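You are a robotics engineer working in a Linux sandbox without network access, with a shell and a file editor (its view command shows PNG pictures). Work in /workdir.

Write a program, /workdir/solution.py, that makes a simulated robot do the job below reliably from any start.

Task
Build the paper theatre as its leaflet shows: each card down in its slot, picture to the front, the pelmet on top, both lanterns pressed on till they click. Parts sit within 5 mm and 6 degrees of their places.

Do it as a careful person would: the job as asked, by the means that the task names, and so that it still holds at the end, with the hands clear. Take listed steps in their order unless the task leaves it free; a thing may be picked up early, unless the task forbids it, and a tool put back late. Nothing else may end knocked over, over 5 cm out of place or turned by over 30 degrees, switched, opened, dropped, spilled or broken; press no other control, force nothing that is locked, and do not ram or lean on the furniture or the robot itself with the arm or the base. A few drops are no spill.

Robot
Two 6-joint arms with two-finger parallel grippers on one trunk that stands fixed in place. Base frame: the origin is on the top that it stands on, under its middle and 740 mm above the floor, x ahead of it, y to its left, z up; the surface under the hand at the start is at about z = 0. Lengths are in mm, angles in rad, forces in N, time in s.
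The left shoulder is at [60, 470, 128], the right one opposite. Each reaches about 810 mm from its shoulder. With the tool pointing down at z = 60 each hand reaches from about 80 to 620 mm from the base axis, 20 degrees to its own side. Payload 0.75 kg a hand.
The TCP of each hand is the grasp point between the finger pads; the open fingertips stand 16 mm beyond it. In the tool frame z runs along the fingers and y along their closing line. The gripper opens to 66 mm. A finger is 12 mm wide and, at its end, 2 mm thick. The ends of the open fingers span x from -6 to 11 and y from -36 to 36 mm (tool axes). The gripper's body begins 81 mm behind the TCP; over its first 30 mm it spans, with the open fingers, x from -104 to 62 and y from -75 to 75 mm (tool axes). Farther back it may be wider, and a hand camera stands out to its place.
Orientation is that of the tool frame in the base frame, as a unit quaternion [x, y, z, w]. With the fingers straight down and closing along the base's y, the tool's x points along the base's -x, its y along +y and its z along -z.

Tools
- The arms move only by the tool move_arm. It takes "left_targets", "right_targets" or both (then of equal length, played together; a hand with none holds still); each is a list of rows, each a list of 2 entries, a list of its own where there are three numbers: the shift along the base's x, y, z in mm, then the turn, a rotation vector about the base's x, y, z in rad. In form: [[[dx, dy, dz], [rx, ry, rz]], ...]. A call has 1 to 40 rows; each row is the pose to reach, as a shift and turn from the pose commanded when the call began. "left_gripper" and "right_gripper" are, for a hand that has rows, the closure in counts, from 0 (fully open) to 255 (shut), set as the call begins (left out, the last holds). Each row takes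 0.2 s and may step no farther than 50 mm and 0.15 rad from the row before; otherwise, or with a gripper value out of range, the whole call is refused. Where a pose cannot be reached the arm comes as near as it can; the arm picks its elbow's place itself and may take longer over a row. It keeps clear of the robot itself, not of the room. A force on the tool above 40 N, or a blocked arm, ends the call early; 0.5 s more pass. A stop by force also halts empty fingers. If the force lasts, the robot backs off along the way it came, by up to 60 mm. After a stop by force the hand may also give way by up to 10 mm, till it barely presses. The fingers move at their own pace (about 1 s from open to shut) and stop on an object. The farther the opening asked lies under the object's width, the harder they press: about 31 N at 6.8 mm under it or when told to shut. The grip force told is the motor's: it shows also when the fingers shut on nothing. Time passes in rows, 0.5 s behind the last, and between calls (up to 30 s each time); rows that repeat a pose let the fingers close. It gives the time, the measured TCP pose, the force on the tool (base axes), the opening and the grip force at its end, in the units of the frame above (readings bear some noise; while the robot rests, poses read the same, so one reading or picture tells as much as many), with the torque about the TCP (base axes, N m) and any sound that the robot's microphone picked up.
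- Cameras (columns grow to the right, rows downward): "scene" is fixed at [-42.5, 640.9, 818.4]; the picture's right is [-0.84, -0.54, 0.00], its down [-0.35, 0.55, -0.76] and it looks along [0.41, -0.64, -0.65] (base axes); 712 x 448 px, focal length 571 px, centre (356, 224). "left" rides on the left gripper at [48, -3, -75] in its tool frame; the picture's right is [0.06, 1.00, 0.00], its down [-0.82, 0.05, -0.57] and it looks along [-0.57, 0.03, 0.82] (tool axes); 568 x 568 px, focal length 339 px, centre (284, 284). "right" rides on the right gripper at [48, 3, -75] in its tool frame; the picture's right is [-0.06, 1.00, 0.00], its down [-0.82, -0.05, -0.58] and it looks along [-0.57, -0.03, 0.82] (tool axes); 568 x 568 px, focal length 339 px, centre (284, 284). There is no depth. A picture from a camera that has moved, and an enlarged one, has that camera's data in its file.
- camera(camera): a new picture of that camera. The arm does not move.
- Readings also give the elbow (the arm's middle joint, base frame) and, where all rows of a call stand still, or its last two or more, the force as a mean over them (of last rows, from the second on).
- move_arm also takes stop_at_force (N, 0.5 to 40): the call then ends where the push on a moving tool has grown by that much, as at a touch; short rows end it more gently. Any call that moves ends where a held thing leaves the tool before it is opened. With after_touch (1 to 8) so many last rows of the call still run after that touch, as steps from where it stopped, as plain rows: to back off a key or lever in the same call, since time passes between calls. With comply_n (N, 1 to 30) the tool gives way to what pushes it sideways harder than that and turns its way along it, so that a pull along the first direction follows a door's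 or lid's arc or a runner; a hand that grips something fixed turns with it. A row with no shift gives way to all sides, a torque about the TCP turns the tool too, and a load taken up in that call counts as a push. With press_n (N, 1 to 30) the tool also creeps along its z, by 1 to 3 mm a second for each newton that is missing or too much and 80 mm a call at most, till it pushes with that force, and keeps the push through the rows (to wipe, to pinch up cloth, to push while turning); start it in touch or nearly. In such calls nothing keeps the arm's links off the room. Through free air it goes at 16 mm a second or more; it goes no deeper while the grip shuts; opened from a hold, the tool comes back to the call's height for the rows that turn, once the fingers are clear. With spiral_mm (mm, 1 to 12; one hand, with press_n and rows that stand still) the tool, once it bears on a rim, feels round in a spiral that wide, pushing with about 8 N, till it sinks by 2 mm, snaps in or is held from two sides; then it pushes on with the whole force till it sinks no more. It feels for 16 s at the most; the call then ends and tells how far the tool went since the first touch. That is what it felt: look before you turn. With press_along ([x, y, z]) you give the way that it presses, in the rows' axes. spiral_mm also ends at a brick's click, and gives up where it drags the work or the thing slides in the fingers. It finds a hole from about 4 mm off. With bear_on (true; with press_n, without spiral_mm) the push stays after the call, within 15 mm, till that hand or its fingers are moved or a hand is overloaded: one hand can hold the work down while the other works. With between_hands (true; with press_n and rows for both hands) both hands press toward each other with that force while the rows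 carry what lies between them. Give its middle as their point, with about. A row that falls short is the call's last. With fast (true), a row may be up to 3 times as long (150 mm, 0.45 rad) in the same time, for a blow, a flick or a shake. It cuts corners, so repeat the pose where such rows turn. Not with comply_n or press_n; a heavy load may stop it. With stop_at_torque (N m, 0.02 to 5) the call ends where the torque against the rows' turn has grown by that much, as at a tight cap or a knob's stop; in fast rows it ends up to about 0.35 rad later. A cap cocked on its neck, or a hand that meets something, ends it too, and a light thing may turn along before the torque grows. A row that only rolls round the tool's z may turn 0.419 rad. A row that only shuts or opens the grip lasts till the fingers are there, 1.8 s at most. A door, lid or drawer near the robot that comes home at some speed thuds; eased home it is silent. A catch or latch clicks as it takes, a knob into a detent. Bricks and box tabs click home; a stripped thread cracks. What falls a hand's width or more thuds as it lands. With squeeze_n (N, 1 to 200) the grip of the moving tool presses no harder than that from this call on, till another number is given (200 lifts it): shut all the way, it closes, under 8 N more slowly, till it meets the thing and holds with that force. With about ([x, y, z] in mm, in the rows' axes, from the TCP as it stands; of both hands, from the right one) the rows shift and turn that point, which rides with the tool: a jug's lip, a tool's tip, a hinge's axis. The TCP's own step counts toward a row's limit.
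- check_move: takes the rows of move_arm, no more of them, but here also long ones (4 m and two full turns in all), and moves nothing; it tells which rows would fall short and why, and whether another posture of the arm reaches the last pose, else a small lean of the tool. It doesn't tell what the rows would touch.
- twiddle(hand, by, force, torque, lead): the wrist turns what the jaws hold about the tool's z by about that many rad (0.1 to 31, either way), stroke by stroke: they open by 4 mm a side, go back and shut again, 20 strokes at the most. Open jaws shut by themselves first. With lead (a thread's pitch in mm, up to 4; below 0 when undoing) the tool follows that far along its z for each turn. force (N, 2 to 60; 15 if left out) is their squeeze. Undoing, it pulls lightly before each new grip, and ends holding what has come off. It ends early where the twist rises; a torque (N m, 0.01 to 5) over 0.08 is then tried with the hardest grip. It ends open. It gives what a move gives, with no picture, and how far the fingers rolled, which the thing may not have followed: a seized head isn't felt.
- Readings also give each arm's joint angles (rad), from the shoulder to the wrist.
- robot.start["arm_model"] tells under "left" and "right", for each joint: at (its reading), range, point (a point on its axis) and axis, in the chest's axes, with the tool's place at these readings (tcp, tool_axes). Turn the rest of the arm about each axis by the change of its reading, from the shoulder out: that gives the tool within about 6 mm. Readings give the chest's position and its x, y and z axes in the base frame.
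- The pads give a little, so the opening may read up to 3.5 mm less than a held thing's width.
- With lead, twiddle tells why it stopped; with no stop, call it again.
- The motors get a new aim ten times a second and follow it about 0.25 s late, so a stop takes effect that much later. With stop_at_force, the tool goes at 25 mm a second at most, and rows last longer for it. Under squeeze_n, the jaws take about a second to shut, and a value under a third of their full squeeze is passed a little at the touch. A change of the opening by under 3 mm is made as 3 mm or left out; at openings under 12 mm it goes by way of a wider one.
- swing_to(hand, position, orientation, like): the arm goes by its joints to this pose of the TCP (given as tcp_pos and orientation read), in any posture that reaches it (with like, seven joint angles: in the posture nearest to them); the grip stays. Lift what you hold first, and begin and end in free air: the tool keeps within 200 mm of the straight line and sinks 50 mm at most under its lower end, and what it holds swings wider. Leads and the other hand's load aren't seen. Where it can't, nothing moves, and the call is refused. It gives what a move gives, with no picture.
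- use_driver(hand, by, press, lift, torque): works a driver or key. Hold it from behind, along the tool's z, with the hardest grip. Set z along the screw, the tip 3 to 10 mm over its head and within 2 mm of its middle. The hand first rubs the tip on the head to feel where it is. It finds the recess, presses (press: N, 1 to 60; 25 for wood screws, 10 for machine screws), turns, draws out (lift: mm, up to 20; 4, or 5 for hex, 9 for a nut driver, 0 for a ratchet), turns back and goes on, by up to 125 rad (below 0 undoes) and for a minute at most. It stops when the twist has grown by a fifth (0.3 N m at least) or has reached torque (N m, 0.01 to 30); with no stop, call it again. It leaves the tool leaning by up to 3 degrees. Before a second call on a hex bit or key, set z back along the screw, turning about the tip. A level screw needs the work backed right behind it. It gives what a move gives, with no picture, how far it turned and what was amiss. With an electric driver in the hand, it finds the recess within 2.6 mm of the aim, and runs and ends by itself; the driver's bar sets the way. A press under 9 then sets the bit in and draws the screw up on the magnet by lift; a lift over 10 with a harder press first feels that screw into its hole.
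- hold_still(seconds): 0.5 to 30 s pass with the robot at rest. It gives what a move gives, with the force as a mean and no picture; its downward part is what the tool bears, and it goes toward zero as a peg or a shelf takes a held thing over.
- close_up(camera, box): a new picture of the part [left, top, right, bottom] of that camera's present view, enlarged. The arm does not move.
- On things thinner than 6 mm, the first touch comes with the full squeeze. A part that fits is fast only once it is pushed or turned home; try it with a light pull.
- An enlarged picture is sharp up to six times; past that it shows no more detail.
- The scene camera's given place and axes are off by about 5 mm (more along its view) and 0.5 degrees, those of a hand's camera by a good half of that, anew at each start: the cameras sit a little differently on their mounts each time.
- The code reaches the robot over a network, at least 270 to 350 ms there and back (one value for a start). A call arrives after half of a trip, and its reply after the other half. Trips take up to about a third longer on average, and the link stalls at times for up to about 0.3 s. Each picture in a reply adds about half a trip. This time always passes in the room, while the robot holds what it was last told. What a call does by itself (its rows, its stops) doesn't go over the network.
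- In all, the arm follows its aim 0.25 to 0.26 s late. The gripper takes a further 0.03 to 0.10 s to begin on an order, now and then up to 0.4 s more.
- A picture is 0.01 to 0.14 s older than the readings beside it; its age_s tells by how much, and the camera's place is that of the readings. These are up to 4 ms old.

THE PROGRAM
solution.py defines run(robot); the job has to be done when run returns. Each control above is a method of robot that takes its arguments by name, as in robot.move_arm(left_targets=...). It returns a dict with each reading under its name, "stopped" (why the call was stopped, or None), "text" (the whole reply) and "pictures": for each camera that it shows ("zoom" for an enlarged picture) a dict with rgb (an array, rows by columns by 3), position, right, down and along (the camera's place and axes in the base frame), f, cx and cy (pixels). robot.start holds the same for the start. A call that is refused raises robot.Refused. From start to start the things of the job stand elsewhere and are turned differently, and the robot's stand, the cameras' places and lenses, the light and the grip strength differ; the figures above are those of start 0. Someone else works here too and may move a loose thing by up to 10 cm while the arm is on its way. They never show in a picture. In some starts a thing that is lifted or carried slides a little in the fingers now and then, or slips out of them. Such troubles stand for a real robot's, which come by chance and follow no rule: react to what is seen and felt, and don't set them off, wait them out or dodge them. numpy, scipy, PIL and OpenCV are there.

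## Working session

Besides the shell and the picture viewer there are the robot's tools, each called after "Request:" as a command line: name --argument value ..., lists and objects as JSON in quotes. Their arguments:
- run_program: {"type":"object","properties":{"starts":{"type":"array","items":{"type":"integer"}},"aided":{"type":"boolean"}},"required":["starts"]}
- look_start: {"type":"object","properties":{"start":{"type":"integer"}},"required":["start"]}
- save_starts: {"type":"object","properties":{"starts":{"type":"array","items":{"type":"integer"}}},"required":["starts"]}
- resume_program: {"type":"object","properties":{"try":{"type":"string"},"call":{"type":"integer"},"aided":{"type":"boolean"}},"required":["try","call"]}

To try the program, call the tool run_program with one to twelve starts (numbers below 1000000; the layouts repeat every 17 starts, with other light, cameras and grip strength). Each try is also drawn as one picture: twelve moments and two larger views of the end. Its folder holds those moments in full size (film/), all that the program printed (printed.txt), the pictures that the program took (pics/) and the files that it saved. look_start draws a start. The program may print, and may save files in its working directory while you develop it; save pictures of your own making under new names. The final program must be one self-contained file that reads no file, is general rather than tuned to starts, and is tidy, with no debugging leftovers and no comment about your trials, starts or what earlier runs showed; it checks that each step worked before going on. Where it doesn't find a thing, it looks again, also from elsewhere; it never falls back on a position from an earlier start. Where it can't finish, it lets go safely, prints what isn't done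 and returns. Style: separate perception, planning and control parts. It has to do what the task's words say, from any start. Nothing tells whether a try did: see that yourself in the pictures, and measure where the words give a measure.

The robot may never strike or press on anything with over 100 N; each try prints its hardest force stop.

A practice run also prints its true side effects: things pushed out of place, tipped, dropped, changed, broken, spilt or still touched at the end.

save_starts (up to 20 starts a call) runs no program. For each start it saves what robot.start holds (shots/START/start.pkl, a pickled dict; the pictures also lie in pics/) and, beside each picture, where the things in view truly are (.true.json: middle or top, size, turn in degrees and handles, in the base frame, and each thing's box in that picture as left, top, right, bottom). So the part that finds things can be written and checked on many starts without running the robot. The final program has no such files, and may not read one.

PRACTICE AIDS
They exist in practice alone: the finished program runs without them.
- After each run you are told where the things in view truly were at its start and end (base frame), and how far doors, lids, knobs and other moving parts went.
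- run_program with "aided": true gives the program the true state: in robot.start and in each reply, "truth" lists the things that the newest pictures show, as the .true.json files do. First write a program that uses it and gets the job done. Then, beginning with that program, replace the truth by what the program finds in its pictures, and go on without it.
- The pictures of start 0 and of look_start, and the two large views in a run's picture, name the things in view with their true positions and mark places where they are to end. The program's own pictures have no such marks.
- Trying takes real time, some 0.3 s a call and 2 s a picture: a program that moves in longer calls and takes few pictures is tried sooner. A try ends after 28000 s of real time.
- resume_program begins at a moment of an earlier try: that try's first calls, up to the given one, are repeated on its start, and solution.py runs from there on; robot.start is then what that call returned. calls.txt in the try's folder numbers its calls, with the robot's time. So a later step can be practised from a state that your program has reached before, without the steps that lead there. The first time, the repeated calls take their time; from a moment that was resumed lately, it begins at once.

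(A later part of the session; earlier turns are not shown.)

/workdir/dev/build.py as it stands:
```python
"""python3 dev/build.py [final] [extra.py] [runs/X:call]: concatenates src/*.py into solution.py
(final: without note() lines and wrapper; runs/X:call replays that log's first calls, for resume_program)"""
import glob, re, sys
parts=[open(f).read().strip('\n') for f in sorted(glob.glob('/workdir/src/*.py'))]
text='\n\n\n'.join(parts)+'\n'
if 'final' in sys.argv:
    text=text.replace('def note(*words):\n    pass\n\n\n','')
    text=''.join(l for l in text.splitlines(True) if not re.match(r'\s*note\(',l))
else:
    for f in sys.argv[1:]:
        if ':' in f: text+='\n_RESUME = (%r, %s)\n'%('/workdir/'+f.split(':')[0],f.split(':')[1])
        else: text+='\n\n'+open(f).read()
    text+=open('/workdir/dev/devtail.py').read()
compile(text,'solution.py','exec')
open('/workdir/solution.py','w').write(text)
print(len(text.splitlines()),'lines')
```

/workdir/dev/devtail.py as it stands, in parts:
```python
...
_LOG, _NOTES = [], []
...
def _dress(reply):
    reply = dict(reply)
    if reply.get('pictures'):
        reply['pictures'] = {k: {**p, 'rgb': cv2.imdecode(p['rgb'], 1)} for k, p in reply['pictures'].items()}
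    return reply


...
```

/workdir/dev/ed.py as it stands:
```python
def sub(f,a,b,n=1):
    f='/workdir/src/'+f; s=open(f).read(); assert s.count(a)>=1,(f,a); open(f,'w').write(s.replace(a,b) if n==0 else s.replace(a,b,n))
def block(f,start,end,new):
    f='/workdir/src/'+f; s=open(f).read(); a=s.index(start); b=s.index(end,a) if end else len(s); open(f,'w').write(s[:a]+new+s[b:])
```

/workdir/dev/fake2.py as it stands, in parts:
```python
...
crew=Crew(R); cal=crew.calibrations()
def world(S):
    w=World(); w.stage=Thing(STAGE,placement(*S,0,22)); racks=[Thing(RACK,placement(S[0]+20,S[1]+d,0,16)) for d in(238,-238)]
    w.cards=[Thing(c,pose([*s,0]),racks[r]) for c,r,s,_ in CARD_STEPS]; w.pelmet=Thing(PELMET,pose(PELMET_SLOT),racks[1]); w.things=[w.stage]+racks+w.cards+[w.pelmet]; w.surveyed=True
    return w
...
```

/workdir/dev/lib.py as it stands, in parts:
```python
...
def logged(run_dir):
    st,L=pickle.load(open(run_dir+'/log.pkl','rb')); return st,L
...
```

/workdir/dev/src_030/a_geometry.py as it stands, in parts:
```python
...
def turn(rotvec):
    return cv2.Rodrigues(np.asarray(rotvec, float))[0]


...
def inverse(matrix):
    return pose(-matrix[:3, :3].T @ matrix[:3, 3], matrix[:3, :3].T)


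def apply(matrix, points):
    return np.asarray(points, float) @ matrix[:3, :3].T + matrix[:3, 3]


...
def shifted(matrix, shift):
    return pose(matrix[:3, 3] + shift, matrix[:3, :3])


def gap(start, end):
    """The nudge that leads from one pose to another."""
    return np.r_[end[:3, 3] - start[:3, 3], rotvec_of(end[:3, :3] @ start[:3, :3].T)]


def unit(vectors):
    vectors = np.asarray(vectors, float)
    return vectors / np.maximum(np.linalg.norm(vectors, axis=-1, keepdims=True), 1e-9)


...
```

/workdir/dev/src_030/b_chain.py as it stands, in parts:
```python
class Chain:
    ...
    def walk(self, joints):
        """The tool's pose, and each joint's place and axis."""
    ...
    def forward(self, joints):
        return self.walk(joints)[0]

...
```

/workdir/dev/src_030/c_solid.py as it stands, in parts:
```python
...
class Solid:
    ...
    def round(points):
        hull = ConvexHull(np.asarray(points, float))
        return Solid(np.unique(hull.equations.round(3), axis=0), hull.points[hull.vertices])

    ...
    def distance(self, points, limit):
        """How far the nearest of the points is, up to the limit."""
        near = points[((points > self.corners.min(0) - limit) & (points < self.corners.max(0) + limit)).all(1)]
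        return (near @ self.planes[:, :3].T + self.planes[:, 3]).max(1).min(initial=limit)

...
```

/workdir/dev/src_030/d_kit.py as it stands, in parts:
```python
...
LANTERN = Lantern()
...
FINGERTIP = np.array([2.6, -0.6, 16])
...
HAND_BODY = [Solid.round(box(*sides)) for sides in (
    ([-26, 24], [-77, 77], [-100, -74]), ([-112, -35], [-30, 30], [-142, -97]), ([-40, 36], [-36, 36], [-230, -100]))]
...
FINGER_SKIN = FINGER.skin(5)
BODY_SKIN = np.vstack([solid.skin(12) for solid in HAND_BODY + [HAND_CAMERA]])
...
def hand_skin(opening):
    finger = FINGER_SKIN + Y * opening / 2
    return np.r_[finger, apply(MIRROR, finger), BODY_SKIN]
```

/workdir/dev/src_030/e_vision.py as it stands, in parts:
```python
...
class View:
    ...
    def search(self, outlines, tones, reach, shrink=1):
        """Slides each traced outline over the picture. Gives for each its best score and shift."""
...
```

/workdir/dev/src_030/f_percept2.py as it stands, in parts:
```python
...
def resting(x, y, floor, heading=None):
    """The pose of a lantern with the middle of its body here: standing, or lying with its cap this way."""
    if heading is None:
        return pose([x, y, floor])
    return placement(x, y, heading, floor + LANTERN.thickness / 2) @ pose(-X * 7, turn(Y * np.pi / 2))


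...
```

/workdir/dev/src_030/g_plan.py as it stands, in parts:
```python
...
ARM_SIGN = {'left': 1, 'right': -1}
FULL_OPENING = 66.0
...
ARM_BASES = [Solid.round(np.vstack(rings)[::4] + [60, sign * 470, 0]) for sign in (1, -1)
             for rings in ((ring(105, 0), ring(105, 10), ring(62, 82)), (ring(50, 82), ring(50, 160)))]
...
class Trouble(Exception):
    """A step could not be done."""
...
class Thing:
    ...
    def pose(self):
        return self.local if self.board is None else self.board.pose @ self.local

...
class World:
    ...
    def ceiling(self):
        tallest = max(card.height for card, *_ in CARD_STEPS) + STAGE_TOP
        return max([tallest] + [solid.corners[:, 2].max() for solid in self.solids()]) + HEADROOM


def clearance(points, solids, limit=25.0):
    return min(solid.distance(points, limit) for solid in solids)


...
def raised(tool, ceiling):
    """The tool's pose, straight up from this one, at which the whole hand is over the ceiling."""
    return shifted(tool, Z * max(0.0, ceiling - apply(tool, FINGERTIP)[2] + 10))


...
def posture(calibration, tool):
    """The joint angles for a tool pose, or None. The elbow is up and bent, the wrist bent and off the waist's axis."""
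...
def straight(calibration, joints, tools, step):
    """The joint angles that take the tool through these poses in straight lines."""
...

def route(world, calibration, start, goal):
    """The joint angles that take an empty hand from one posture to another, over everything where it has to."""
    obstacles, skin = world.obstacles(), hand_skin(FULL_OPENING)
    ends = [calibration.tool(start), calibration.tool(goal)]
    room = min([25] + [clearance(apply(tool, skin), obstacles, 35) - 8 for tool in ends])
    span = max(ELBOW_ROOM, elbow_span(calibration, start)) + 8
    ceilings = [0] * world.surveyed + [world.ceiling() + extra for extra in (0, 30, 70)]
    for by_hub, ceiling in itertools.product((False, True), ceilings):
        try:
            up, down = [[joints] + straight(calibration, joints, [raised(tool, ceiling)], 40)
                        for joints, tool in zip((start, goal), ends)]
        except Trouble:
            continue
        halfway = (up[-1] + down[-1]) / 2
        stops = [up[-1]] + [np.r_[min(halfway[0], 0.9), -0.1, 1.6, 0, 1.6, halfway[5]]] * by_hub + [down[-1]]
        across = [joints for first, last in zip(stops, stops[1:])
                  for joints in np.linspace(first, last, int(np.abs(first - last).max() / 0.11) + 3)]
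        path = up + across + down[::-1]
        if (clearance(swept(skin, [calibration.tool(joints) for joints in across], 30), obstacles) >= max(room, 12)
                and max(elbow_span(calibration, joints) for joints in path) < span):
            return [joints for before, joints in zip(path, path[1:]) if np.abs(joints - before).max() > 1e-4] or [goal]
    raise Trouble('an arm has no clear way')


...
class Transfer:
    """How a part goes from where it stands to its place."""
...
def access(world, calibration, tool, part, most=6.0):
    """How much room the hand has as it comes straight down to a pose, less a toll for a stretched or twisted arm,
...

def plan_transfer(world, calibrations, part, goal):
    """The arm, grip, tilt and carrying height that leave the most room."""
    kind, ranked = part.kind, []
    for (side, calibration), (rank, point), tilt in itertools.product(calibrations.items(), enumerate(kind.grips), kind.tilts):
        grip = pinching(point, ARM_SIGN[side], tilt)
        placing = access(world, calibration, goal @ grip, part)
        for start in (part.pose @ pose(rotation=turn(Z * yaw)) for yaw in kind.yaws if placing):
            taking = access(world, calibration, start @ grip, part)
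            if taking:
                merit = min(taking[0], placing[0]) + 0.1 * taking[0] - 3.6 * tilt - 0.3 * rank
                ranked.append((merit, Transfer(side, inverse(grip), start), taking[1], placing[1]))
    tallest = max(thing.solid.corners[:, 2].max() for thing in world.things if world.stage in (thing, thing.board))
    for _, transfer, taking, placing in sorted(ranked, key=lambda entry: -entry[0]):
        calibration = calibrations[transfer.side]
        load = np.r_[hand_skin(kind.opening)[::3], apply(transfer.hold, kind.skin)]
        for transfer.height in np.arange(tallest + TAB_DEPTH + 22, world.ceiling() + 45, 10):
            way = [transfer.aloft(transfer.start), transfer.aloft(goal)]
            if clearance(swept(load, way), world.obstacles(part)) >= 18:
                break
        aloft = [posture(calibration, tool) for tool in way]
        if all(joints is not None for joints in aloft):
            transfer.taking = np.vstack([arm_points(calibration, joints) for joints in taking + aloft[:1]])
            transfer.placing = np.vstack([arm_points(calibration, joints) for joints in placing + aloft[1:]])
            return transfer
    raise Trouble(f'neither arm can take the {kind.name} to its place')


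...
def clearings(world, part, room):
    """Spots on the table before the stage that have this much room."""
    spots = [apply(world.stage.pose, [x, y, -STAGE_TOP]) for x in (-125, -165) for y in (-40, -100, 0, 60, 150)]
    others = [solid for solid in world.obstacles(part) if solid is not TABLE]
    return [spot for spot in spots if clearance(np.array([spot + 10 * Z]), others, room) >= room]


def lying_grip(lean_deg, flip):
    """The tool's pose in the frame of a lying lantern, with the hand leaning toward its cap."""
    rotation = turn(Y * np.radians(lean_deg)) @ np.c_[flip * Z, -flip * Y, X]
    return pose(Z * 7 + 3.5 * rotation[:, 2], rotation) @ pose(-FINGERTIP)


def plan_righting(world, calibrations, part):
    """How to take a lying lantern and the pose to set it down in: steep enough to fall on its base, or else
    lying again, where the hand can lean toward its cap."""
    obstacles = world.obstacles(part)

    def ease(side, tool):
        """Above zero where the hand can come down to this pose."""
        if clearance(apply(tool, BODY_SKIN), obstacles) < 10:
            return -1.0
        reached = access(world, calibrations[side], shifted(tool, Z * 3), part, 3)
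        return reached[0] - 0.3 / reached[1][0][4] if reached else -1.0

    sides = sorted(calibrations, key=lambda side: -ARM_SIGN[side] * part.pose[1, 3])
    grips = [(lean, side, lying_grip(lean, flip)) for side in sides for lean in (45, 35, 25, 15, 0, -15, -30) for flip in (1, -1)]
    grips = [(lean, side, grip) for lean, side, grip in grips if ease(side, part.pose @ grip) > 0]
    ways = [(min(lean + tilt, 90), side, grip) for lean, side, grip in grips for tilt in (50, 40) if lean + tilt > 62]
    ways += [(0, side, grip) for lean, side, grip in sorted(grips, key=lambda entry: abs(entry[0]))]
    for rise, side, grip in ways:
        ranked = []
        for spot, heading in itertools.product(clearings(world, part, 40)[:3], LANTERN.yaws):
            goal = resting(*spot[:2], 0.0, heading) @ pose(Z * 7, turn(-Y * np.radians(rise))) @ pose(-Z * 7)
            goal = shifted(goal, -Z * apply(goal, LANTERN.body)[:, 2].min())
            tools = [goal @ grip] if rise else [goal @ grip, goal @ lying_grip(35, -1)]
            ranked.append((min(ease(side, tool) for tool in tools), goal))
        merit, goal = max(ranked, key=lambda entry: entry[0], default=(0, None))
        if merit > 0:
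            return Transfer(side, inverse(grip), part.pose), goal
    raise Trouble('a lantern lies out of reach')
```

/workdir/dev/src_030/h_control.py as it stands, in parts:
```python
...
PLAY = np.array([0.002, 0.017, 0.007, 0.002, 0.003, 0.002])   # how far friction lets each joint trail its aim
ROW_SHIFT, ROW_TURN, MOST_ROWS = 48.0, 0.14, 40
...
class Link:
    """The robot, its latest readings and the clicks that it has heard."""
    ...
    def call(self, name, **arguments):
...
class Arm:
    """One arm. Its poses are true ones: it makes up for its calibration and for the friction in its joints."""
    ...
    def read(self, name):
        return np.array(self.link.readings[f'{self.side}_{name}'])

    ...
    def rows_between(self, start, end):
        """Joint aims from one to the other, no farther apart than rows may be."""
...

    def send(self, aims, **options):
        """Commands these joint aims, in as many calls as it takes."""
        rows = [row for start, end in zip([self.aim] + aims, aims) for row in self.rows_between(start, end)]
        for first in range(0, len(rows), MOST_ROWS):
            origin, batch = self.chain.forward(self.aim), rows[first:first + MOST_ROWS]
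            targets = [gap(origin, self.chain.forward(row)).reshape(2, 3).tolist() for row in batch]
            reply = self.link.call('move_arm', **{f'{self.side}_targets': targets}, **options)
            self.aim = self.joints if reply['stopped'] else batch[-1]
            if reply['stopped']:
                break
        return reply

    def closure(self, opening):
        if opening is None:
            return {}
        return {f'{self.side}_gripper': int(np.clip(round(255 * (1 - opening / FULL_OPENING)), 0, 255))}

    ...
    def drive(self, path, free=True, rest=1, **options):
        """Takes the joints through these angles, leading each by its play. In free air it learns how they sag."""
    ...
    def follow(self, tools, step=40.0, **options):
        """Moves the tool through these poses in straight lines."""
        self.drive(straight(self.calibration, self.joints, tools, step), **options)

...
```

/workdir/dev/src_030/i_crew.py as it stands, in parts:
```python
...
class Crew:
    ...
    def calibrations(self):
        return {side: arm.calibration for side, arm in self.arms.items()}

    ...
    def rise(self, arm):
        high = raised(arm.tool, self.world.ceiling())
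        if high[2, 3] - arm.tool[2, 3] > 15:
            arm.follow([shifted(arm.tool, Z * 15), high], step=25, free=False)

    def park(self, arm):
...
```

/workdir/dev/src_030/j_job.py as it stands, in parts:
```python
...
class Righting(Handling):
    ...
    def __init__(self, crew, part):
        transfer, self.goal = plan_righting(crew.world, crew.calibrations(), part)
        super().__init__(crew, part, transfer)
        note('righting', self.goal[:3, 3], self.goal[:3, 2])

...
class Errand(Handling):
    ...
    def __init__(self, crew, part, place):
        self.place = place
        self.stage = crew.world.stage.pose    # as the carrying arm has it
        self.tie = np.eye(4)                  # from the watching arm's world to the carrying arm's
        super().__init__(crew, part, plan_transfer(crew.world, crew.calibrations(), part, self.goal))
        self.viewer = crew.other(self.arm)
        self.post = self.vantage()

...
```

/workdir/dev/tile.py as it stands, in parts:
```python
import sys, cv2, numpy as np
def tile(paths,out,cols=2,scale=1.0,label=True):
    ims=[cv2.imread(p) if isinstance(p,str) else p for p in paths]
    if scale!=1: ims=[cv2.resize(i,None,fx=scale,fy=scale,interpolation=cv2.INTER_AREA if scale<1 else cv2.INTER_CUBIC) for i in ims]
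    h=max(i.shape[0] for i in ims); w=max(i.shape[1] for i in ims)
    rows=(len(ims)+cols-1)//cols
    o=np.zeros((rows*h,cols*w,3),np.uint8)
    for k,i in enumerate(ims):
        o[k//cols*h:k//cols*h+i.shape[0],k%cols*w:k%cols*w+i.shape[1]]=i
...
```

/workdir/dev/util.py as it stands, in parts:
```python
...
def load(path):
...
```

```bash
cd /workdir && cat > dev/g2.py <<'EOF'
exec(open('dev/lib.py').read())
import re
out=pickle.load(open('runs/031_start26/guard.pkl','rb'))
st,L=logged('runs/031_start26'); st=_dress(st)
class R: start=st
arm=Arm(Link(R),'right'); cal=arm.calibration
print(arm.chain.points, arm.chain.limits)
rows=[];oks=[]
skin=hand_skin(66)
def feats(t,j):
    P=apply(t,skin); _,pl,_=cal.chain.walk(j)
    d_base=[s.distance(P,150) for s in ARM_BASES[2:]]
    rad=np.hypot(*(P[:,:2]-[60,-470]).T)
    k=np.argmin([ARM_BASES[3].distance(p[None],200) for p in P])
    up=cdist(P,np.linspace(pl[1],pl[2],30)).min()
    return d_base+[up]+list(skin[k])+[P[k,2],j[2],j[4]]
for tools,js,rep in out:
    txt=rep.get('right hand would fall short')
    if not txt:
        oks.append(feats(tools[-1],js[-1])); continue
    m=re.search(r'\(row (\d+): ([^;]*); short by ([\d.]+)',txt); i=int(m[1])-4
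    if i<0 or js[i] is None: print('early',txt[:90]); continue
    if 'body' not in m[2]: print(m[2],js[i]); continue
    t=shifted(tools[i],Z*float(m[3]))
    rows.append(feats(t,js[i])+[i,float(m[3])])
rows=np.array(rows);oks=np.array(oks)
print(len(rows),len(oks))
o=np.argsort(-np.minimum(rows[:,0],rows[:,1]))
print(rows[o][:30].round(1)); print(rows[o][30::6].round(1))
print(oks[np.argsort(np.minimum(oks[:,0],oks[:,1]))][:14].round(1))
EOF
python3 dev/g2.py
```

```text
[[  60.  -470.    79.8]
 [  60.  -470.   127.8]
 [  63.7 -469.1  433.7]
 [ 255.6 -421.2  463.4]
 [ 351.6 -397.3  478.3]
 [ 350.7 -397.8  373.6]] [[-3.05  3.05]
 [-1.82  1.22]
 [ 0.03  3.11]
 [-3.05  3.05]
 [-1.83  2.2 ]
 [-3.05  3.05]]
joint 6 at its end (1 is at the shoulder) [ 1.26 -0.45  2.13 -0.    1.46 -2.38]
joint 6 at its end (1 is at the shoulder) [ 1.06 -0.46  2.14  0.06  1.55 -2.57]
joint 6 at its end (1 is at the shoulder) [ 1.2  -0.42  2.11 -0.    1.46 -2.15]
joint 6 at its end (1 is at the shoulder) [ 1.   -0.43  2.15 -0.25  1.65 -2.25]
joint 6 at its end (1 is at the shoulder) [ 0.72 -0.46  2.17  0.27  1.58 -2.7 ]
joint 6 at its end (1 is at the shoulder) [ 1.07 -0.46  2.14 -0.    1.47 -2.16]
joint 6 at its end (1 is at the shoulder) [ 1.33 -0.24  2.13 -0.33  1.91 -2.11]
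joint 6 at its end (1 is at the shoulder) [ 0.88 -0.45  2.13 -0.09  1.51 -2.33]
95 157
[[  49.5   53.5  103.5   24.    77.   -74.   178.5    2.5    1.4   24.     6. ]
 [  47.4   64.2  116.2    8.3  -35.8   13.7   86.1    2.4    1.5   25.     7. ]
 [  46.5   57.6  106.5   24.    77.  -100.   137.     2.7    0.9   32.     5. ]
 [  45.4   62.1  109.8    8.3  -35.8   13.7   84.1    2.4    1.4   24.     6. ]
 [  44.8   56.6  107.9   17.8  -77.   -74.   180.7    2.4    1.4   23.     6. ]
 [  44.5   46.9   94.5   -7.2  -77.   -74.   127.9    2.6    1.    29.     5. ]
 [  44.3   57.4  105.5   24.   -77.  -100.   132.     2.6    0.8   33.     5. ]
 [  43.6   60.4  113.2    8.3   35.8   13.7   84.9    2.4    1.5   23.     5. ]
 [  43.6   46.4  101.3   24.6   55.   -40.7  143.     2.5    1.4   20.     4. ]
 [  43.1   53.   103.5   24.   -77.  -100.   130.     2.7    0.8   33.     3. ]
 [  43.1   55.7   98.8  -23.   -58.   -40.   136.7    2.5    1.4   25.     5. ]
 [  42.6   51.    99.4   24.   -77.   -74.   159.8    2.5    1.4   22.     6. ]
 [  42.1   50.7  102.8  -26.   -77.   -74.   125.9    2.5    1.1   31.     5. ]
 [  45.3   42.1   92.6   24.   -77.  -100.   154.     2.6    0.9   29.     7. ]
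 [  41.5   56.5  112.1    7.6   33.    16.    85.8    2.4    1.6   20.     6. ]
 [  48.1   41.5   89.5   24.   -77.  -100.   162.     2.6    1.    27.     5. ]
 [  41.3   57.   108.4    7.6   33.    16.    84.1    2.4    1.6   18.     3. ]
 [  41.3   52.6  102.8  -26.   -77.  -100.   100.7    2.8    0.6   31.     3. ]
 [  40.5   55.3  105.6    8.3   35.8   13.7   87.2    2.4    1.5   22.     5. ]
 [  40.3   50.5  101.7  -26.   -77.  -100.   129.     2.7    0.8   34.     7. ]
 [  48.9   39.6   86.8  -26.   -77.  -100.   166.     2.6    1.    26.     4. ]
 [  39.6   50.4   89.3  -23.   -58.   -40.   149.2    2.5    1.4   21.     6. ]
 [  43.7   39.5   91.4   24.   -77.  -100.   160.     2.6    1.    27.     3. ]
 [  39.1   57.6  112.7   23.2   53.4  -36.1   84.     2.6    1.3   27.     3. ]
 [  38.8   48.1   96.5  -26.   -77.   -74.   186.     2.5    1.4   23.     7. ]
 [  47.8   38.5   85.3  -26.   -77.  -100.   162.     2.6    1.    27.     5. ]
 [  38.1   59.6  119.4    6.5  -35.8   14.    77.7    2.3    1.5   25.     4. ]
 [  45.8   37.7   90.9  -26.    77.  -100.   157.     2.6    1.    28.     5. ]
 [  45.    37.6   90.8   28.    59.   -52.   149.1    2.6    1.2   21.     9. ]
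 [  35.8   48.1   95.2  -26.    77.  -100.   120.3    2.7    0.9   32.     6. ]]
[[  36.8   35.7   86.7  -92.8   30.  -142.   189.     2.7    0.9   30.     5. ]
 [  34.    47.6   94.4   -3.1  -35.9   13.8   87.     2.5    1.4   23.     6. ]
 [  46.5   31.5   82.4  -26.   -77.  -100.   161.2    2.6    1.1   27.     7. ]
 [  48.8   28.7   82.2  -26.   -77.   -80.5  174.5    2.6    1.2   21.     7. ]
 [  24.3   29.9   80.5   28.   -59.   -52.   160.     2.5    1.4   20.     4. ]
 [  44.3   21.8   79.4   27.3   58.2  -49.7  180.5    2.6    1.5   17.     5. ]
 [  38.5   17.5   72.4  -26.   -77.   -80.5  171.1    2.7    1.2   20.     7. ]
 [  31.7   15.1   69.    28.   -59.   -52.   151.     2.6    1.2   20.     7. ]
 [  14.1   13.6   61.7  -23.   -58.   -40.   138.8    2.6    1.4   21.     6. ]
 [  31.6   11.9   64.3   28.   -59.   -52.   144.3    2.7    1.2   19.     6. ]
 [  23.5    3.4   52.6  -26.   -77.   -74.   163.4    2.7    1.4   24.     8. ]]
[[  18.3   48.    99.5   64.    14.   -72.   113.6    2.6    1.1]
 [  21.3   28.7   77.5   64.   -14.   -94.   116.     2.8    0.8]
 [  22.2   71.6  103.7 -112.   -30.   -97.   170.5    2.4    1.3]
 [  22.6   72.5  125.5   12.4  -40.6    0.1   20.8    2.5    1.2]
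 [  27.    35.1   84.    64.   -14.   -94.   116.     2.8    0.8]
 [  28.6   43.4   94.2   64.   -14.   -72.    82.5    2.8    0.9]
 [  29.3   64.8  117.9    5.2  -77.   -74.   113.3    2.5    1.1]
 [  29.7   63.4  113.9    5.2  -77.   -74.   107.1    2.5    1.1]
 [  29.8   80.6  136.8    8.3   35.8   13.7   15.2    2.5    1.2]
 [  31.1   74.3  134.3  -13.4   45.4  -13.5   63.9    2.4    1.3]
 [  31.1   56.7  113.5  -26.   -77.  -100.    74.5    2.7    0.9]
 [  36.2   31.8   79.4 -112.    30.  -142.   163.2    2.7    0.8]
 [  33.6   46.5  103.   -40.    36.  -212.3  205.3    2.8    0.5]
 [  33.8   63.5  118.6   24.    77.   -74.    92.     2.5    1.2]]
```

```bash
cd /workdir && cat >> dev/g2.py <<'EOF'
print('-----')
B=[];O=[]
for tools,js,rep in out:
    txt=rep.get('right hand would fall short')
    if not txt: O+= [tools[-1],tools[-8],tools[-16]]; continue
    m=re.search(r'\(row (\d+): ([^;]*); short by ([\d.]+)',txt); i=int(m[1])-4
    if i<0 or js[i] is None or 'body' not in m[2]: continue
    B.append(tools[i]); O.append(tools[i-2])
nf=2*len(FINGER_SKIN)
def rmin(t,sel,top):
    P=apply(t,sel); r=np.hypot(*(P[:,:2]-[60,-470]).T); return np.hypot(r,np.maximum(P[:,2]-top,0)*1.0).min()
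parts={'all':skin,'nocam':np.r_[skin[:nf],np.vstack([s.skin(12) for s in HAND_BODY])],'rail+f':np.r_[skin[:nf],HAND_BODY[0].skin(12)]}
for nm,sel in parts.items():
  for top in (80,110,130,150,170):
    b=np.array([rmin(t,sel,top) for t in B]); o=np.array([rmin(t,sel,top) for t in O])
    print(nm,top,'blocked',np.percentile(b,[0,50,90,100]).round(),'ok',np.percentile(o,[0,5,20,50]).round(), 'ok lost',(o<b.max()).mean().round(2))
EOF
python3 dev/g2.py | sed -n '/-----/,$p'; grep -n "" runs/030_start26/notes.txt | sed -n '8,40p' | cut -c1-150
```

```text
-----
all 80 blocked [ 59.  94. 109. 111.] ok [ 65.  87. 110. 140.] ok lost 0.21
all 110 blocked [ 46.  86. 106. 111.] ok [ 49.  78. 105. 131.] ok lost 0.25
all 130 blocked [ 45.  82. 106. 111.] ok [ 45.  74. 104. 128.] ok lost 0.27
all 150 blocked [ 41.  82. 105. 111.] ok [ 45.  70. 103. 126.] ok lost 0.29
all 170 blocked [ 39.  80. 104. 111.] ok [ 39.  68. 102. 125.] ok lost 0.3
nocam 80 blocked [ 59.  97. 110. 127.] ok [ 65.  88. 114. 143.] ok lost 0.31
nocam 110 blocked [ 46.  88. 107. 121.] ok [ 49.  79. 110. 137.] ok lost 0.31
nocam 130 blocked [ 45.  84. 107. 118.] ok [ 45.  75. 109. 134.] ok lost 0.3
nocam 150 blocked [ 41.  84. 107. 118.] ok [ 45.  73. 106. 133.] ok lost 0.32
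nocam 170 blocked [ 39.  84. 106. 118.] ok [ 39.  70. 105. 132.] ok lost 0.33
rail+f 80 blocked [ 62.  98. 110. 139.] ok [ 68.  90. 114. 144.] ok lost 0.43
rail+f 110 blocked [ 52.  89. 107. 134.] ok [ 54.  81. 111. 139.] ok lost 0.44
rail+f 130 blocked [ 47.  85. 107. 133.] ok [ 48.  75. 110. 137.] ok lost 0.46
rail+f 150 blocked [ 41.  84. 107. 133.] ok [ 45.  74. 109. 136.] ok lost 0.47
rail+f 170 blocked [ 39.  84. 106. 133.] ok [ 39.  71. 109. 135.] ok lost 0.47
8:[40]   lantern [ 223.13 -361.52   24.  ] [-0.99 -0.15  0.  ] -0.38
9:[40]   lantern [ 189.59 -318.76   23.  ] [0. 0. 1.] 0.74
10:[40]   lantern [ 237.19 -339.4    24.  ] [-0.  1.  0.] -0.34
11:[40]   lantern [ 222.8  -315.93   24.  ] [-0.99 -0.16  0.  ] -0.36
12:[40] plan lantern right tilt 0.00 56.00
13:[44]   sighted [ 35.09 -16.02   0.  ] -0.32
14:[44] FAULT a lantern is not where it was 
15:[48]   stage [ 0.2   0.4   0.57  0.    0.09 -0.01] 0.98 391
16:[50]   lantern [ 176.31 -373.74   24.  ] [ 0.05 -1.    0.  ] 0.64
17:[50]   lantern [ 202.93 -365.42   23.  ] [0. 0. 1.] 0.80
18:[50]   lantern [ 226.68 -340.78   24.  ] [-0.99  0.13  0.  ] -0.31
19:[50]   lantern [ 226.34 -318.2    24.  ] [-1.    0.05  0.  ] -0.52
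20:[50]   lantern [ 226.02 -295.84   24.  ] [-1.   -0.01  0.  ] -0.58
21:[50]   lantern [ 225.4  -271.91   24.  ] [-1.   -0.06  0.  ] -0.58
22:[50]   lantern [ 225.55 -271.62   24.  ] [-1.   -0.07  0.  ] -0.58
23:[50]   lantern [ 225.33 -251.57   24.  ] [-1.  -0.1  0. ] -0.58
24:[50]   lantern [ 225.26 -250.78   24.  ] [-0.98 -0.17  0.  ] -0.58
25:[50]   lantern [ 336.23 -267.53   24.  ] [-0.96  0.28  0.  ] -0.43
26:[50] plan lantern right tilt 0.00 66.00
27:[54]   sighted [-0.46  0.02  0.  ] 0.97
28:[56]     lower [-1.42 -1.35 26.83] 0.00 [-1.1  1.9  7.7]
29:[57]     lower [ 0.17 -0.65 22.41] 0.00 [-1.1  1.7  8.4]
30:[58]     lower [-0.21 -1.21 19.9 ] 0.50 [ 0.3 -0.2  8.4]
31:[59]     lower [-1.04 -0.76 16.1 ] 0.00 [ 0.3 -0.5  7.7]
32:[60]     lower [ 0.23 -0.3  14.29] 1.19 [ 1.3 -0.3  8.8]
33:[61]     lower [ 0.3  -0.08 10.87] 0.77 [ 1.8 -1.3  8.9]
34:[62]     lower [ 0.1  -0.55  7.25] 0.15 [0.4 0.4 8.2]
35:[63]     lower [-0.12 -0.46  4.41] 0.31 [ 2.7 -0.4  8.1]
36:[64]     lower [-0.71  0.16  1.63] 0.00 [ 2.  -0.9  8. ]
37:[65]     lower [-0.02  0.39 -1.09] 0.00 [ 2.3 -1.5  8.5]
38:[66] gripped 15.00 [ 0.01 -0.38  1.39  0.48 -0.12  0.58]
39:[70]   stage [ 0.11 -0.52  0.32 -0.02  0.06  0.07] 1.00 364
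40:[72]   stage [-0.86  0.25  0.48  0.04 -0.02 -0.1 ] 0.98 116
```

```bash
cd /workdir && python3 - <<'EOF'
import pickle,glob,numpy as np
for d in sorted(glob.glob('runs/0[23][09]_*')):
    try: st,L=pickle.load(open(d+'/log.pkl','rb'))
    except: continue
    m=max([np.linalg.norm(r[1]) for n,a,_ in L if n=='move_arm' for k in a if k.endswith('targets') for r in a[k]])
    print(d[5:],round(m,2),len(L),round(L[-1][2].get('clock',0)),end=' | ')
EOF
cat > /tmp/e.py <<'EOF'
exec(open('/workdir/dev/ed.py').read())
# ascent
sub('g_plan.py','''def route(world, calibration, start, goal):''','''def ascent(calibration, joints, ceiling, step):
    """The joint angles that take the fingertips straight up over the ceiling. The hand leans toward its shoulder as
    far as it must to get there."""
    high = raised(calibration.tool(joints), ceiling)
    tip = apply(high, FINGERTIP)
    axis = unit(np.cross(tip - calibration.chain.points[0], Z))
    for lean in np.radians(range(0, 41, 8)):
        tool = pose(tip, turn(axis * lean)) @ pose(-tip) @ high
        top = calibration.joints(tool, joints)
        if top is not None and top[2] > min(joints[2], 0.5) - 0.01:
            return straight(calibration, joints, [tool], step)
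    raise Trouble('an arm cannot rise far enough')


def route(world, calibration, start, goal):''')
sub('g_plan.py','''            up, down = [[joints] + straight(calibration, joints, [raised(tool, ceiling)], 40)
                        for joints, tool in zip((start, goal), ends)]''','''            up, down = [[joints] + ascent(calibration, joints, ceiling, 40) for joints in (start, goal)]''')
sub('i_crew.py','''        high = raised(arm.tool, self.world.ceiling())
        if high[2, 3] - arm.tool[2, 3] > 15:
            arm.follow([shifted(arm.tool, Z * 15), high], step=25, free=False)
''','''        if raised(arm.tool, self.world.ceiling())[2, 3] - arm.tool[2, 3] > 15:
            path = straight(arm.calibration, arm.joints, [shifted(arm.tool, Z * 15)], 25)
            arm.drive(path + ascent(arm.calibration, path[-1], self.world.ceiling(), 25), free=False)

    def permits(self, side, tool):
        """Whether the robot's own guard, which is wider than an arm's base, lets the hand come down to this pose."""
        if clearance(apply(tool, hand_skin(FULL_OPENING)), ARM_BASES, 60) >= 60:
            return True
        arm = self.arms[side]
        nearer = shifted(tool, 5 * unit((arm.chain.points[0] - tool[:3, 3]) * [1, 1, 0]) - 3 * Z)
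        postures = [posture(arm.calibration, at) for at in (raised(nearer, self.world.ceiling()), nearer)]
        return all(joints is not None for joints in postures) and arm.may_pass(postures)
''')
block('h_control.py','    def send(self','    def closure','''    def targets(self, aims):
        """The rows that lead from the present command through these joint aims."""
        origin, rows = self.chain.forward(self.aim), [np.zeros((2, 3))]
        for aim in aims:
            shift, rotvec = gap(origin, self.chain.forward(aim)).reshape(2, 3)
            alike = [rotvec, rotvec - 2 * np.pi * unit(rotvec)]
            rows.append(np.array([shift, min(alike, key=lambda other: np.linalg.norm(other - rows[-1][1]))]))
        return {f'{self.side}_targets': [row.tolist() for row in rows[1:]]}

    def may_pass(self, postures):
        """Asks the robot whether it would take the arm through these postures."""
        aims = [aim for start, end in zip([self.aim] + postures, postures) for aim in np.linspace(start, end, 11)[1:]]
        return not any('fall short' in key for key in self.link.call('check_move', **self.targets(aims)))

    def send(self, aims, **options):
        """Commands these joint aims, in as many calls as it takes."""
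        rows = [row for start, end in zip([self.aim] + aims, aims) for row in self.rows_between(start, end)]
        for first in range(0, len(rows), MOST_ROWS):
            batch, lead = rows[first:first + MOST_ROWS], self.aim - self.joints
            reply = self.link.call('move_arm', **self.targets(batch), **options)
            if any('out of reach' in key for key in reply):
                self.aim = self.joints + np.clip(lead, -PLAY, PLAY)
                raise Trouble(f'the {self.side} arm is barred from where it was sent')
            self.aim = self.joints if reply['stopped'] else batch[-1]
            if reply['stopped']:
                break
        return reply

''')
sub('g_plan.py','''def plan_transfer(world, calibrations, part, goal):
    """The arm, grip, tilt and carrying height that leave the most room."""''','''def plan_transfer(world, calibrations, permits, part, goal):
    """The arm, grip, tilt and carrying height that leave the most room, of those that the robot permits."""''')
sub('g_plan.py','''        if all(joints is not None for joints in aloft):''','''        if all(joints is not None for joints in aloft) and permits(transfer.side, transfer.tool(transfer.start)):''')
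block('g_plan.py','def plan_righting',None,'''def plan_righting(world, calibrations, permits, part):
    """How to take a lying lantern and the pose to set it down in: steep enough to fall on its base, or else
    lying again, where the hand can lean toward its cap."""
    obstacles = world.obstacles(part)

    def ease(side, tool):
        """Above zero where the hand can come down to this pose."""
        if clearance(apply(tool, BODY_SKIN), obstacles) < 10:
            return -1.0
        reached = access(world, calibrations[side], shifted(tool, Z * 3), part, 3)
        return reached[0] - 0.3 / reached[1][0][4] if reached else -1.0

    sides = sorted(calibrations, key=lambda side: -ARM_SIGN[side] * part.pose[1, 3])
    starts, takings = [part.pose @ pose(rotation=turn(Z * roll)) for roll in np.radians([0, 15, -15])], []
    for side, lean, flip in itertools.product(sides, (45, 35, 25, 15, 0, -15, -30), (1, -1)):
        grip = lying_grip(lean, flip)
        usable = (start for start in starts if ease(side, start @ grip) > 0 and permits(side, start @ grip))
        takings += [(lean, Transfer(side, inverse(grip), start)) for start in itertools.islice(usable, 1)]
    ways = [(min(lean + tilt, 90), transfer) for lean, transfer in takings for tilt in (50, 40) if lean + tilt > 62]
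    ways += [(0, transfer) for lean, transfer in sorted(takings, key=lambda entry: abs(entry[0]))]
    for rise, transfer in ways:
        ranked = []
        for spot, heading in itertools.product(clearings(world, part, 40)[:3], LANTERN.yaws):
            goal = resting(*spot[:2], 0.0, heading) @ pose(Z * 7, turn(-Y * np.radians(rise))) @ pose(-Z * 7)
            goal = shifted(goal, -Z * apply(goal, LANTERN.body)[:, 2].min())
            tools = [transfer.tool(goal)] + [goal @ lying_grip(35, -1)] * (not rise)
            ranked.append((min(ease(transfer.side, tool) for tool in tools), goal))
        for merit, goal in sorted(ranked, key=lambda entry: -entry[0]):
            if merit > 0 and permits(transfer.side, transfer.tool(goal)):
                return transfer, goal
    raise Trouble('a lantern lies out of reach')
''')
sub('j_job.py','plan_righting(crew.world, crew.calibrations(), part)','plan_righting(crew.world, crew.calibrations(), crew.permits, part)')
sub('j_job.py','plan_transfer(crew.world, crew.calibrations(), part, self.goal)','plan_transfer(crew.world, crew.calibrations(), crew.permits, part, self.goal)')
EOF
python3 /tmp/e.py; python3 dev/build.py; cat dev/fake2.py | head -70
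```

```text
020_start1 2.7 39 145 | 029_start17 3.12 760 0 | 029_start18 2.7 703 0 | 029_start19 3.12 162 439 | 029_start20 2.54 765 0 | 029_start21 2.71 777 0 | 029_start22 2.82 614 0 | 029_start23 2.49 733 0 | 029_start24 2.87 659 0 | 030_start25 2.83 652 1108 | 030_start26 2.49 139 306 | 030_start27 2.82 687 1185 | 030_start28 2.37 634 1119 | 030_start29 2.47 579 1067 | 030_start30 2.48 690 1191 | 030_start31 2.87 671 1131 | 030_start32 2.7 686 1209 | 030_start33 2.74 805 1401 | 030_start36 3.14 248 457 | 2297 lines
"""Dry run of the lantern and pelmet planner with perfect arms"""
exec(open('/workdir/dev/lib.py').read())
import time
st=pickle.load(open('shots/12/start.pkl','rb'))
class R: start=st
crew=Crew(R); cal=crew.calibrations()
def world(S):
    w=World(); w.stage=Thing(STAGE,placement(*S,0,22)); racks=[Thing(RACK,placement(S[0]+20,S[1]+d,0,16)) for d in(238,-238)]
    w.cards=[Thing(c,pose([*s,0]),racks[r]) for c,r,s,_ in CARD_STEPS]; w.pelmet=Thing(PELMET,pose(PELMET_SLOT),racks[1]); w.things=[w.stage]+racks+w.cards+[w.pelmet]; w.surveyed=True
    return w
def describe(tool): return f'tilt {np.degrees(np.arccos(-tool[2,2])):3.0f}'
if __name__=='__main__':
  for s in range(16):
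    T={}
    for f in glob.glob(f'shots/{s}/pics/*.true.json'):
        for t in json.load(open(f))['things']: T[(t['name'],tuple(t['centre']))]=t
    pel=[t for t in T.values() if 'pelmet' in t['name']][0]['centre']; S=(pel[0]+15,pel[1]+238)
    w=world(S); crew.world=w
    ls=[Thing(LANTERN,resting(*t['centre'][:2],16,np.radians(t['yaw']) if t['tilt'] else None)) for t in T.values() if 'lantern' in t['name']]
    ls.sort(key=lambda l:not upright(l.pose)); w.things+=ls
    place=apply(w.pelmet.board.pose,[-80,0,0]); q=next(vantages(w,cal['right'],Edges.of([ring(70,0)+place],15),[],elevations=(50,62)),None)
    print(s,S,'eye',None if q is None else (cal['right'].camera(q)[:3,3]-place).round())
    for l,peg in zip(ls,PEGS):
        t0=time.time()
        try:
            for k in range(3):
                if upright(l.pose): break
                t,goal=plan_righting(w,cal,l); c=cal[t.side]; a,b=t.tool(t.start),t.tool(goal)
                qa,qb=[posture(c,raised(x,w.ceiling())) for x in(a,b)]
                print('     right',t.side,l.pose[:3,2],describe(a),describe(b),'lean',np.degrees(np.arccos(goal[2,2])).round(),goal[:3,3].round(),posture(c,a),posture(c,b),len(route(w,c,qa,qb)),'%.1f'%(time.time()-t0))
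                l.local=pose(goal[:3,3]*[1,1,0]) if goal[2,2]>.5 else goal
            e=LanternErrand(crew,l,pose([*peg,0])); t=e.transfer; c=cal[t.side]; v=e.vantage(); eye=e.viewer.calibration.camera(v)[:3,3]-e.goal[:3,3]
            print('   ',t.side,'room %.1f'%access(w,c,t.tool(t.start),l)[0],'roll',posture(c,t.tool(t.start))[5].round(1),'eye',eye.round(),'%.1f'%(time.time()-t0))
        except Trouble as x: print('    TROUBLE',x)
        l.board,l.local=w.stage,pose([*peg,0])
```

```bash
cd /workdir && python3 - <<'EOF'
import pickle,glob,numpy as np
np.set_printoptions(precision=2,suppress=True)
for d in ['runs/029_start17','runs/029_start19','runs/030_start36']:
    st,L=pickle.load(open(d+'/log.pkl','rb'))
    for i,(n,a,r) in enumerate(L):
        for k in a:
            if k.endswith('targets'):
                R=np.array([x[1] for x in a[k]])
                if np.linalg.norm(R,axis=1).max()>3.05: print(d,i+1,len(R),np.linalg.norm(np.diff(R,axis=0),axis=1).max().round(2),r['stopped'],r['clock'])
EOF
grep -h "AGAIN\|refused" runs/0[23]*/notes.txt | cut -c1-150 | head
sed -i 's/plan_righting(w,cal,l)/plan_righting(w,cal,lambda *a:True,l)/' dev/fake2.py; sed -i 's/^crew=Crew(R); cal/crew=Crew(R); crew.permits=lambda *a:True; cal/' dev/fake2.py;  python3 dev/fake2.py 2>&1 | grep -v "^[0-9]\|    right room" | cut -c1-170
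```

```text
runs/029_start17 163 40 6.19 None 335.4
runs/029_start19 99 40 0.1 None 233.3
runs/029_start19 102 40 0.11 None 244.7
runs/029_start19 107 40 0.1 None 260.3
runs/029_start19 110 40 0.11 None 271.6
runs/029_start19 115 40 0.1 None 287.1
runs/029_start19 118 40 0.11 None 298.2
runs/029_start19 123 40 0.1 None 313.7
runs/029_start19 134 40 0.11 None 351.7
runs/029_start19 139 40 0.1 None 367.3
runs/029_start19 142 40 0.11 None 378.5
runs/029_start19 147 40 0.1 None 394.1
runs/029_start19 150 40 0.11 None 405.4
runs/029_start19 155 40 0.1 None 421.0
runs/029_start19 158 40 0.11 None 432.2
runs/030_start36 93 40 0.11 None 212.3
[135] AGAIN the right arm did not get where it was sent
[136] AGAIN the right arm did not get where it was sent
     right right [-0.99  0.14  0.  ] tilt  29 tilt  40 lean 25.0 [ 174. -207.    3.] [ 0.33 -0.65  2.91  0.05  0.37  0.48] [ 1.29  0.47  1.82 -0.18  1.53 -0.21] 12 0.6
     right right [ 0.36 -0.93  0.  ] tilt  47 tilt  40 lean 5.0 [174. -99.   1.] [ 0.35 -0.06  2.68  1.3   0.83 -2.79] [ 1.48  0.68  1.43 -0.38  1.62 -0.52] 14 0.9
     right right [-1.    0.05  0.  ] tilt   0 tilt   0 lean 90.0 [ 131. -160.    8.] [ 0.26 -0.55  2.76  0.    0.93  0.31] [1.36 0.11 2.18 0.   0.85 1.36] 12 0.8
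     right right [-1.  0.  0.] tilt  45 tilt  40 lean 5.0 [ 124. -199.    1.] [ 1.84  0.28  2.21 -0.87  1.1   2.43] [ 1.42  0.47  1.83 -0.1   1.54 -0.12] 22 1.8
     right right [-0.12 -0.99  0.  ] tilt  38 tilt  40 lean 15.0 [ 124. -208.    2.] [-0.23 -0.28  2.77  0.66  1.09 -2.05] [ 1.41  0.45  1.87 -0.1   1.52 -0.12] 16 0.4
     right right [-0.86  0.52  0.  ] tilt  45 tilt  40 lean 5.0 [ 123. -160.    1.] [ 1.59 -0.    2.57 -0.71  1.17  2.62] [ 1.81  0.25  2.22 -0.81  1.04 -0.78] 32 0.9
     right right [ 0.07 -1.    0.  ] tilt  47 tilt  40 lean 5.0 [ 174. -209.    1.] [ 0.12 -0.15  2.78  1.38  0.79 -2.8 ] [ 1.29  0.47  1.82 -0.18  1.53 -0.21] 16 0.6
     right right [-0.28  0.96  0.  ] tilt  45 tilt  40 lean 5.0 [ 174. -209.    1.] [ 1.14  0.24  2.19 -0.49  1.38  2.7 ] [ 1.29  0.47  1.82 -0.18  1.53 -0.21] 27 0.7
     right right [ 0.44 -0.9   0.  ] tilt  38 tilt  40 lean 15.0 [ 174. -208.    2.] [ 0.14 -0.18  2.68  0.93  0.86 -2.68] [ 1.29  0.47  1.82 -0.18  1.53 -0.21] 18 0.6
```

```bash
cd /workdir && cat > dev/g3.py <<'EOF'
def run(robot):
    link = Link(robot); arm = Arm(link, 'right')
    q = arm.joints
    for r in (-2.2, 2.2, -2.2):
        g = q.copy(); g[5] = r
        print(arm.may_pass([g, g]))
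        arm.drive([g]); print(arm.joints, np.linalg.norm(_LOG[-1][1]['right_targets'][-1][1]))
EOF
python3 dev/build.py dev/g3.py
```

```text
2306 lines
```

Request:
run_program --starts '[26]'

```text
start 26: the program ran to its end; ended at 21 s after 6 calls; force stops 0; side effects: none; picture: runs/032_start26/film.png
truly, at the start (base frame, mm): flower bed card middle [184.0, 128.0, 21.0], turned -90.0 degrees; goose card middle [234.0, 58.0, 37.0], turned -90.0 degrees; owl card middle [234.0, 198.0, 40.0], turned -90.0 degrees; cake card middle [234.0, 128.0, 45.0], turned -90.0 degrees; hills card middle [289.0, 128.0, 37.0], turned -90.0 degrees; night sky card middle [356.0, 128.0, 69.0], turned -90.0 degrees; blossom tree card middle [287.0, -278.0, 57.0], turned -90.0 degrees; blossom tree card middle [291.0, -418.0, 57.0], turned -90.0 degrees; fir tree card middle [287.0, -348.0, 60.0], turned -90.0 degrees; fir tree card middle [352.0, -423.0, 60.0], turned -90.0 degrees; curtain card middle [352.0, -351.0, 71.0], turned -90.0 degrees; curtain card middle [356.0, -265.0, 71.0], turned -90.0 degrees; red pelmet middle [234.0, -348.0, 25.0], turned -90.0 degrees; yellow lantern middle [195.0, -324.0, 27.0], turned -85.0 degrees; yellow lantern middle [181.0, -382.0, 24.0], turned -97.0 degrees; album leaflet middle [563.0, 550.0, 133.0], turned -90.0 degrees
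truly, at the end (base frame, mm): flower bed card middle [184.0, 128.0, 21.0], turned -90.0 degrees; goose card middle [234.0, 58.0, 37.0], turned -90.0 degrees; owl card middle [234.0, 198.0, 40.0], turned -90.0 degrees; cake card middle [234.0, 128.0, 45.0], turned -90.0 degrees; hills card middle [289.0, 128.0, 37.0], turned -90.0 degrees; night sky card middle [356.0, 128.0, 69.0], turned -90.0 degrees; blossom tree card middle [287.0, -278.0, 57.0], turned -90.0 degrees; blossom tree card middle [291.0, -418.0, 57.0], turned -90.0 degrees; fir tree card middle [287.0, -348.0, 60.0], turned -90.0 degrees; fir tree card middle [352.0, -423.0, 60.0], turned -90.0 degrees; curtain card middle [352.0, -351.0, 71.0], turned -90.0 degrees; curtain card middle [356.0, -265.0, 71.0], turned -90.0 degrees; red pelmet middle [234.0, -348.0, 25.0], turned -90.0 degrees; yellow lantern middle [195.0, -324.0, 27.0], turned -85.0 degrees; yellow lantern middle [181.0, -382.0, 24.0], turned -97.0 degrees; album leaflet middle [563.0, 550.0, 133.0], turned -90.0 degrees
True
[ 0.24 -0.17  1.6  -0.    1.75 -2.2 ] 2.4455800688420095
True
[ 0.25 -0.18  1.6  -0.02  1.74  2.2 ] 4.401863999438418
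True
[ 0.23 -0.19  1.6   0.02  1.74 -2.2 ] 4.396376584753494
```

```bash
cd /workdir && python3 dev/build.py && rm -rf dev/src_033 && cp -r src dev/src_033
```

```text
2297 lines
```

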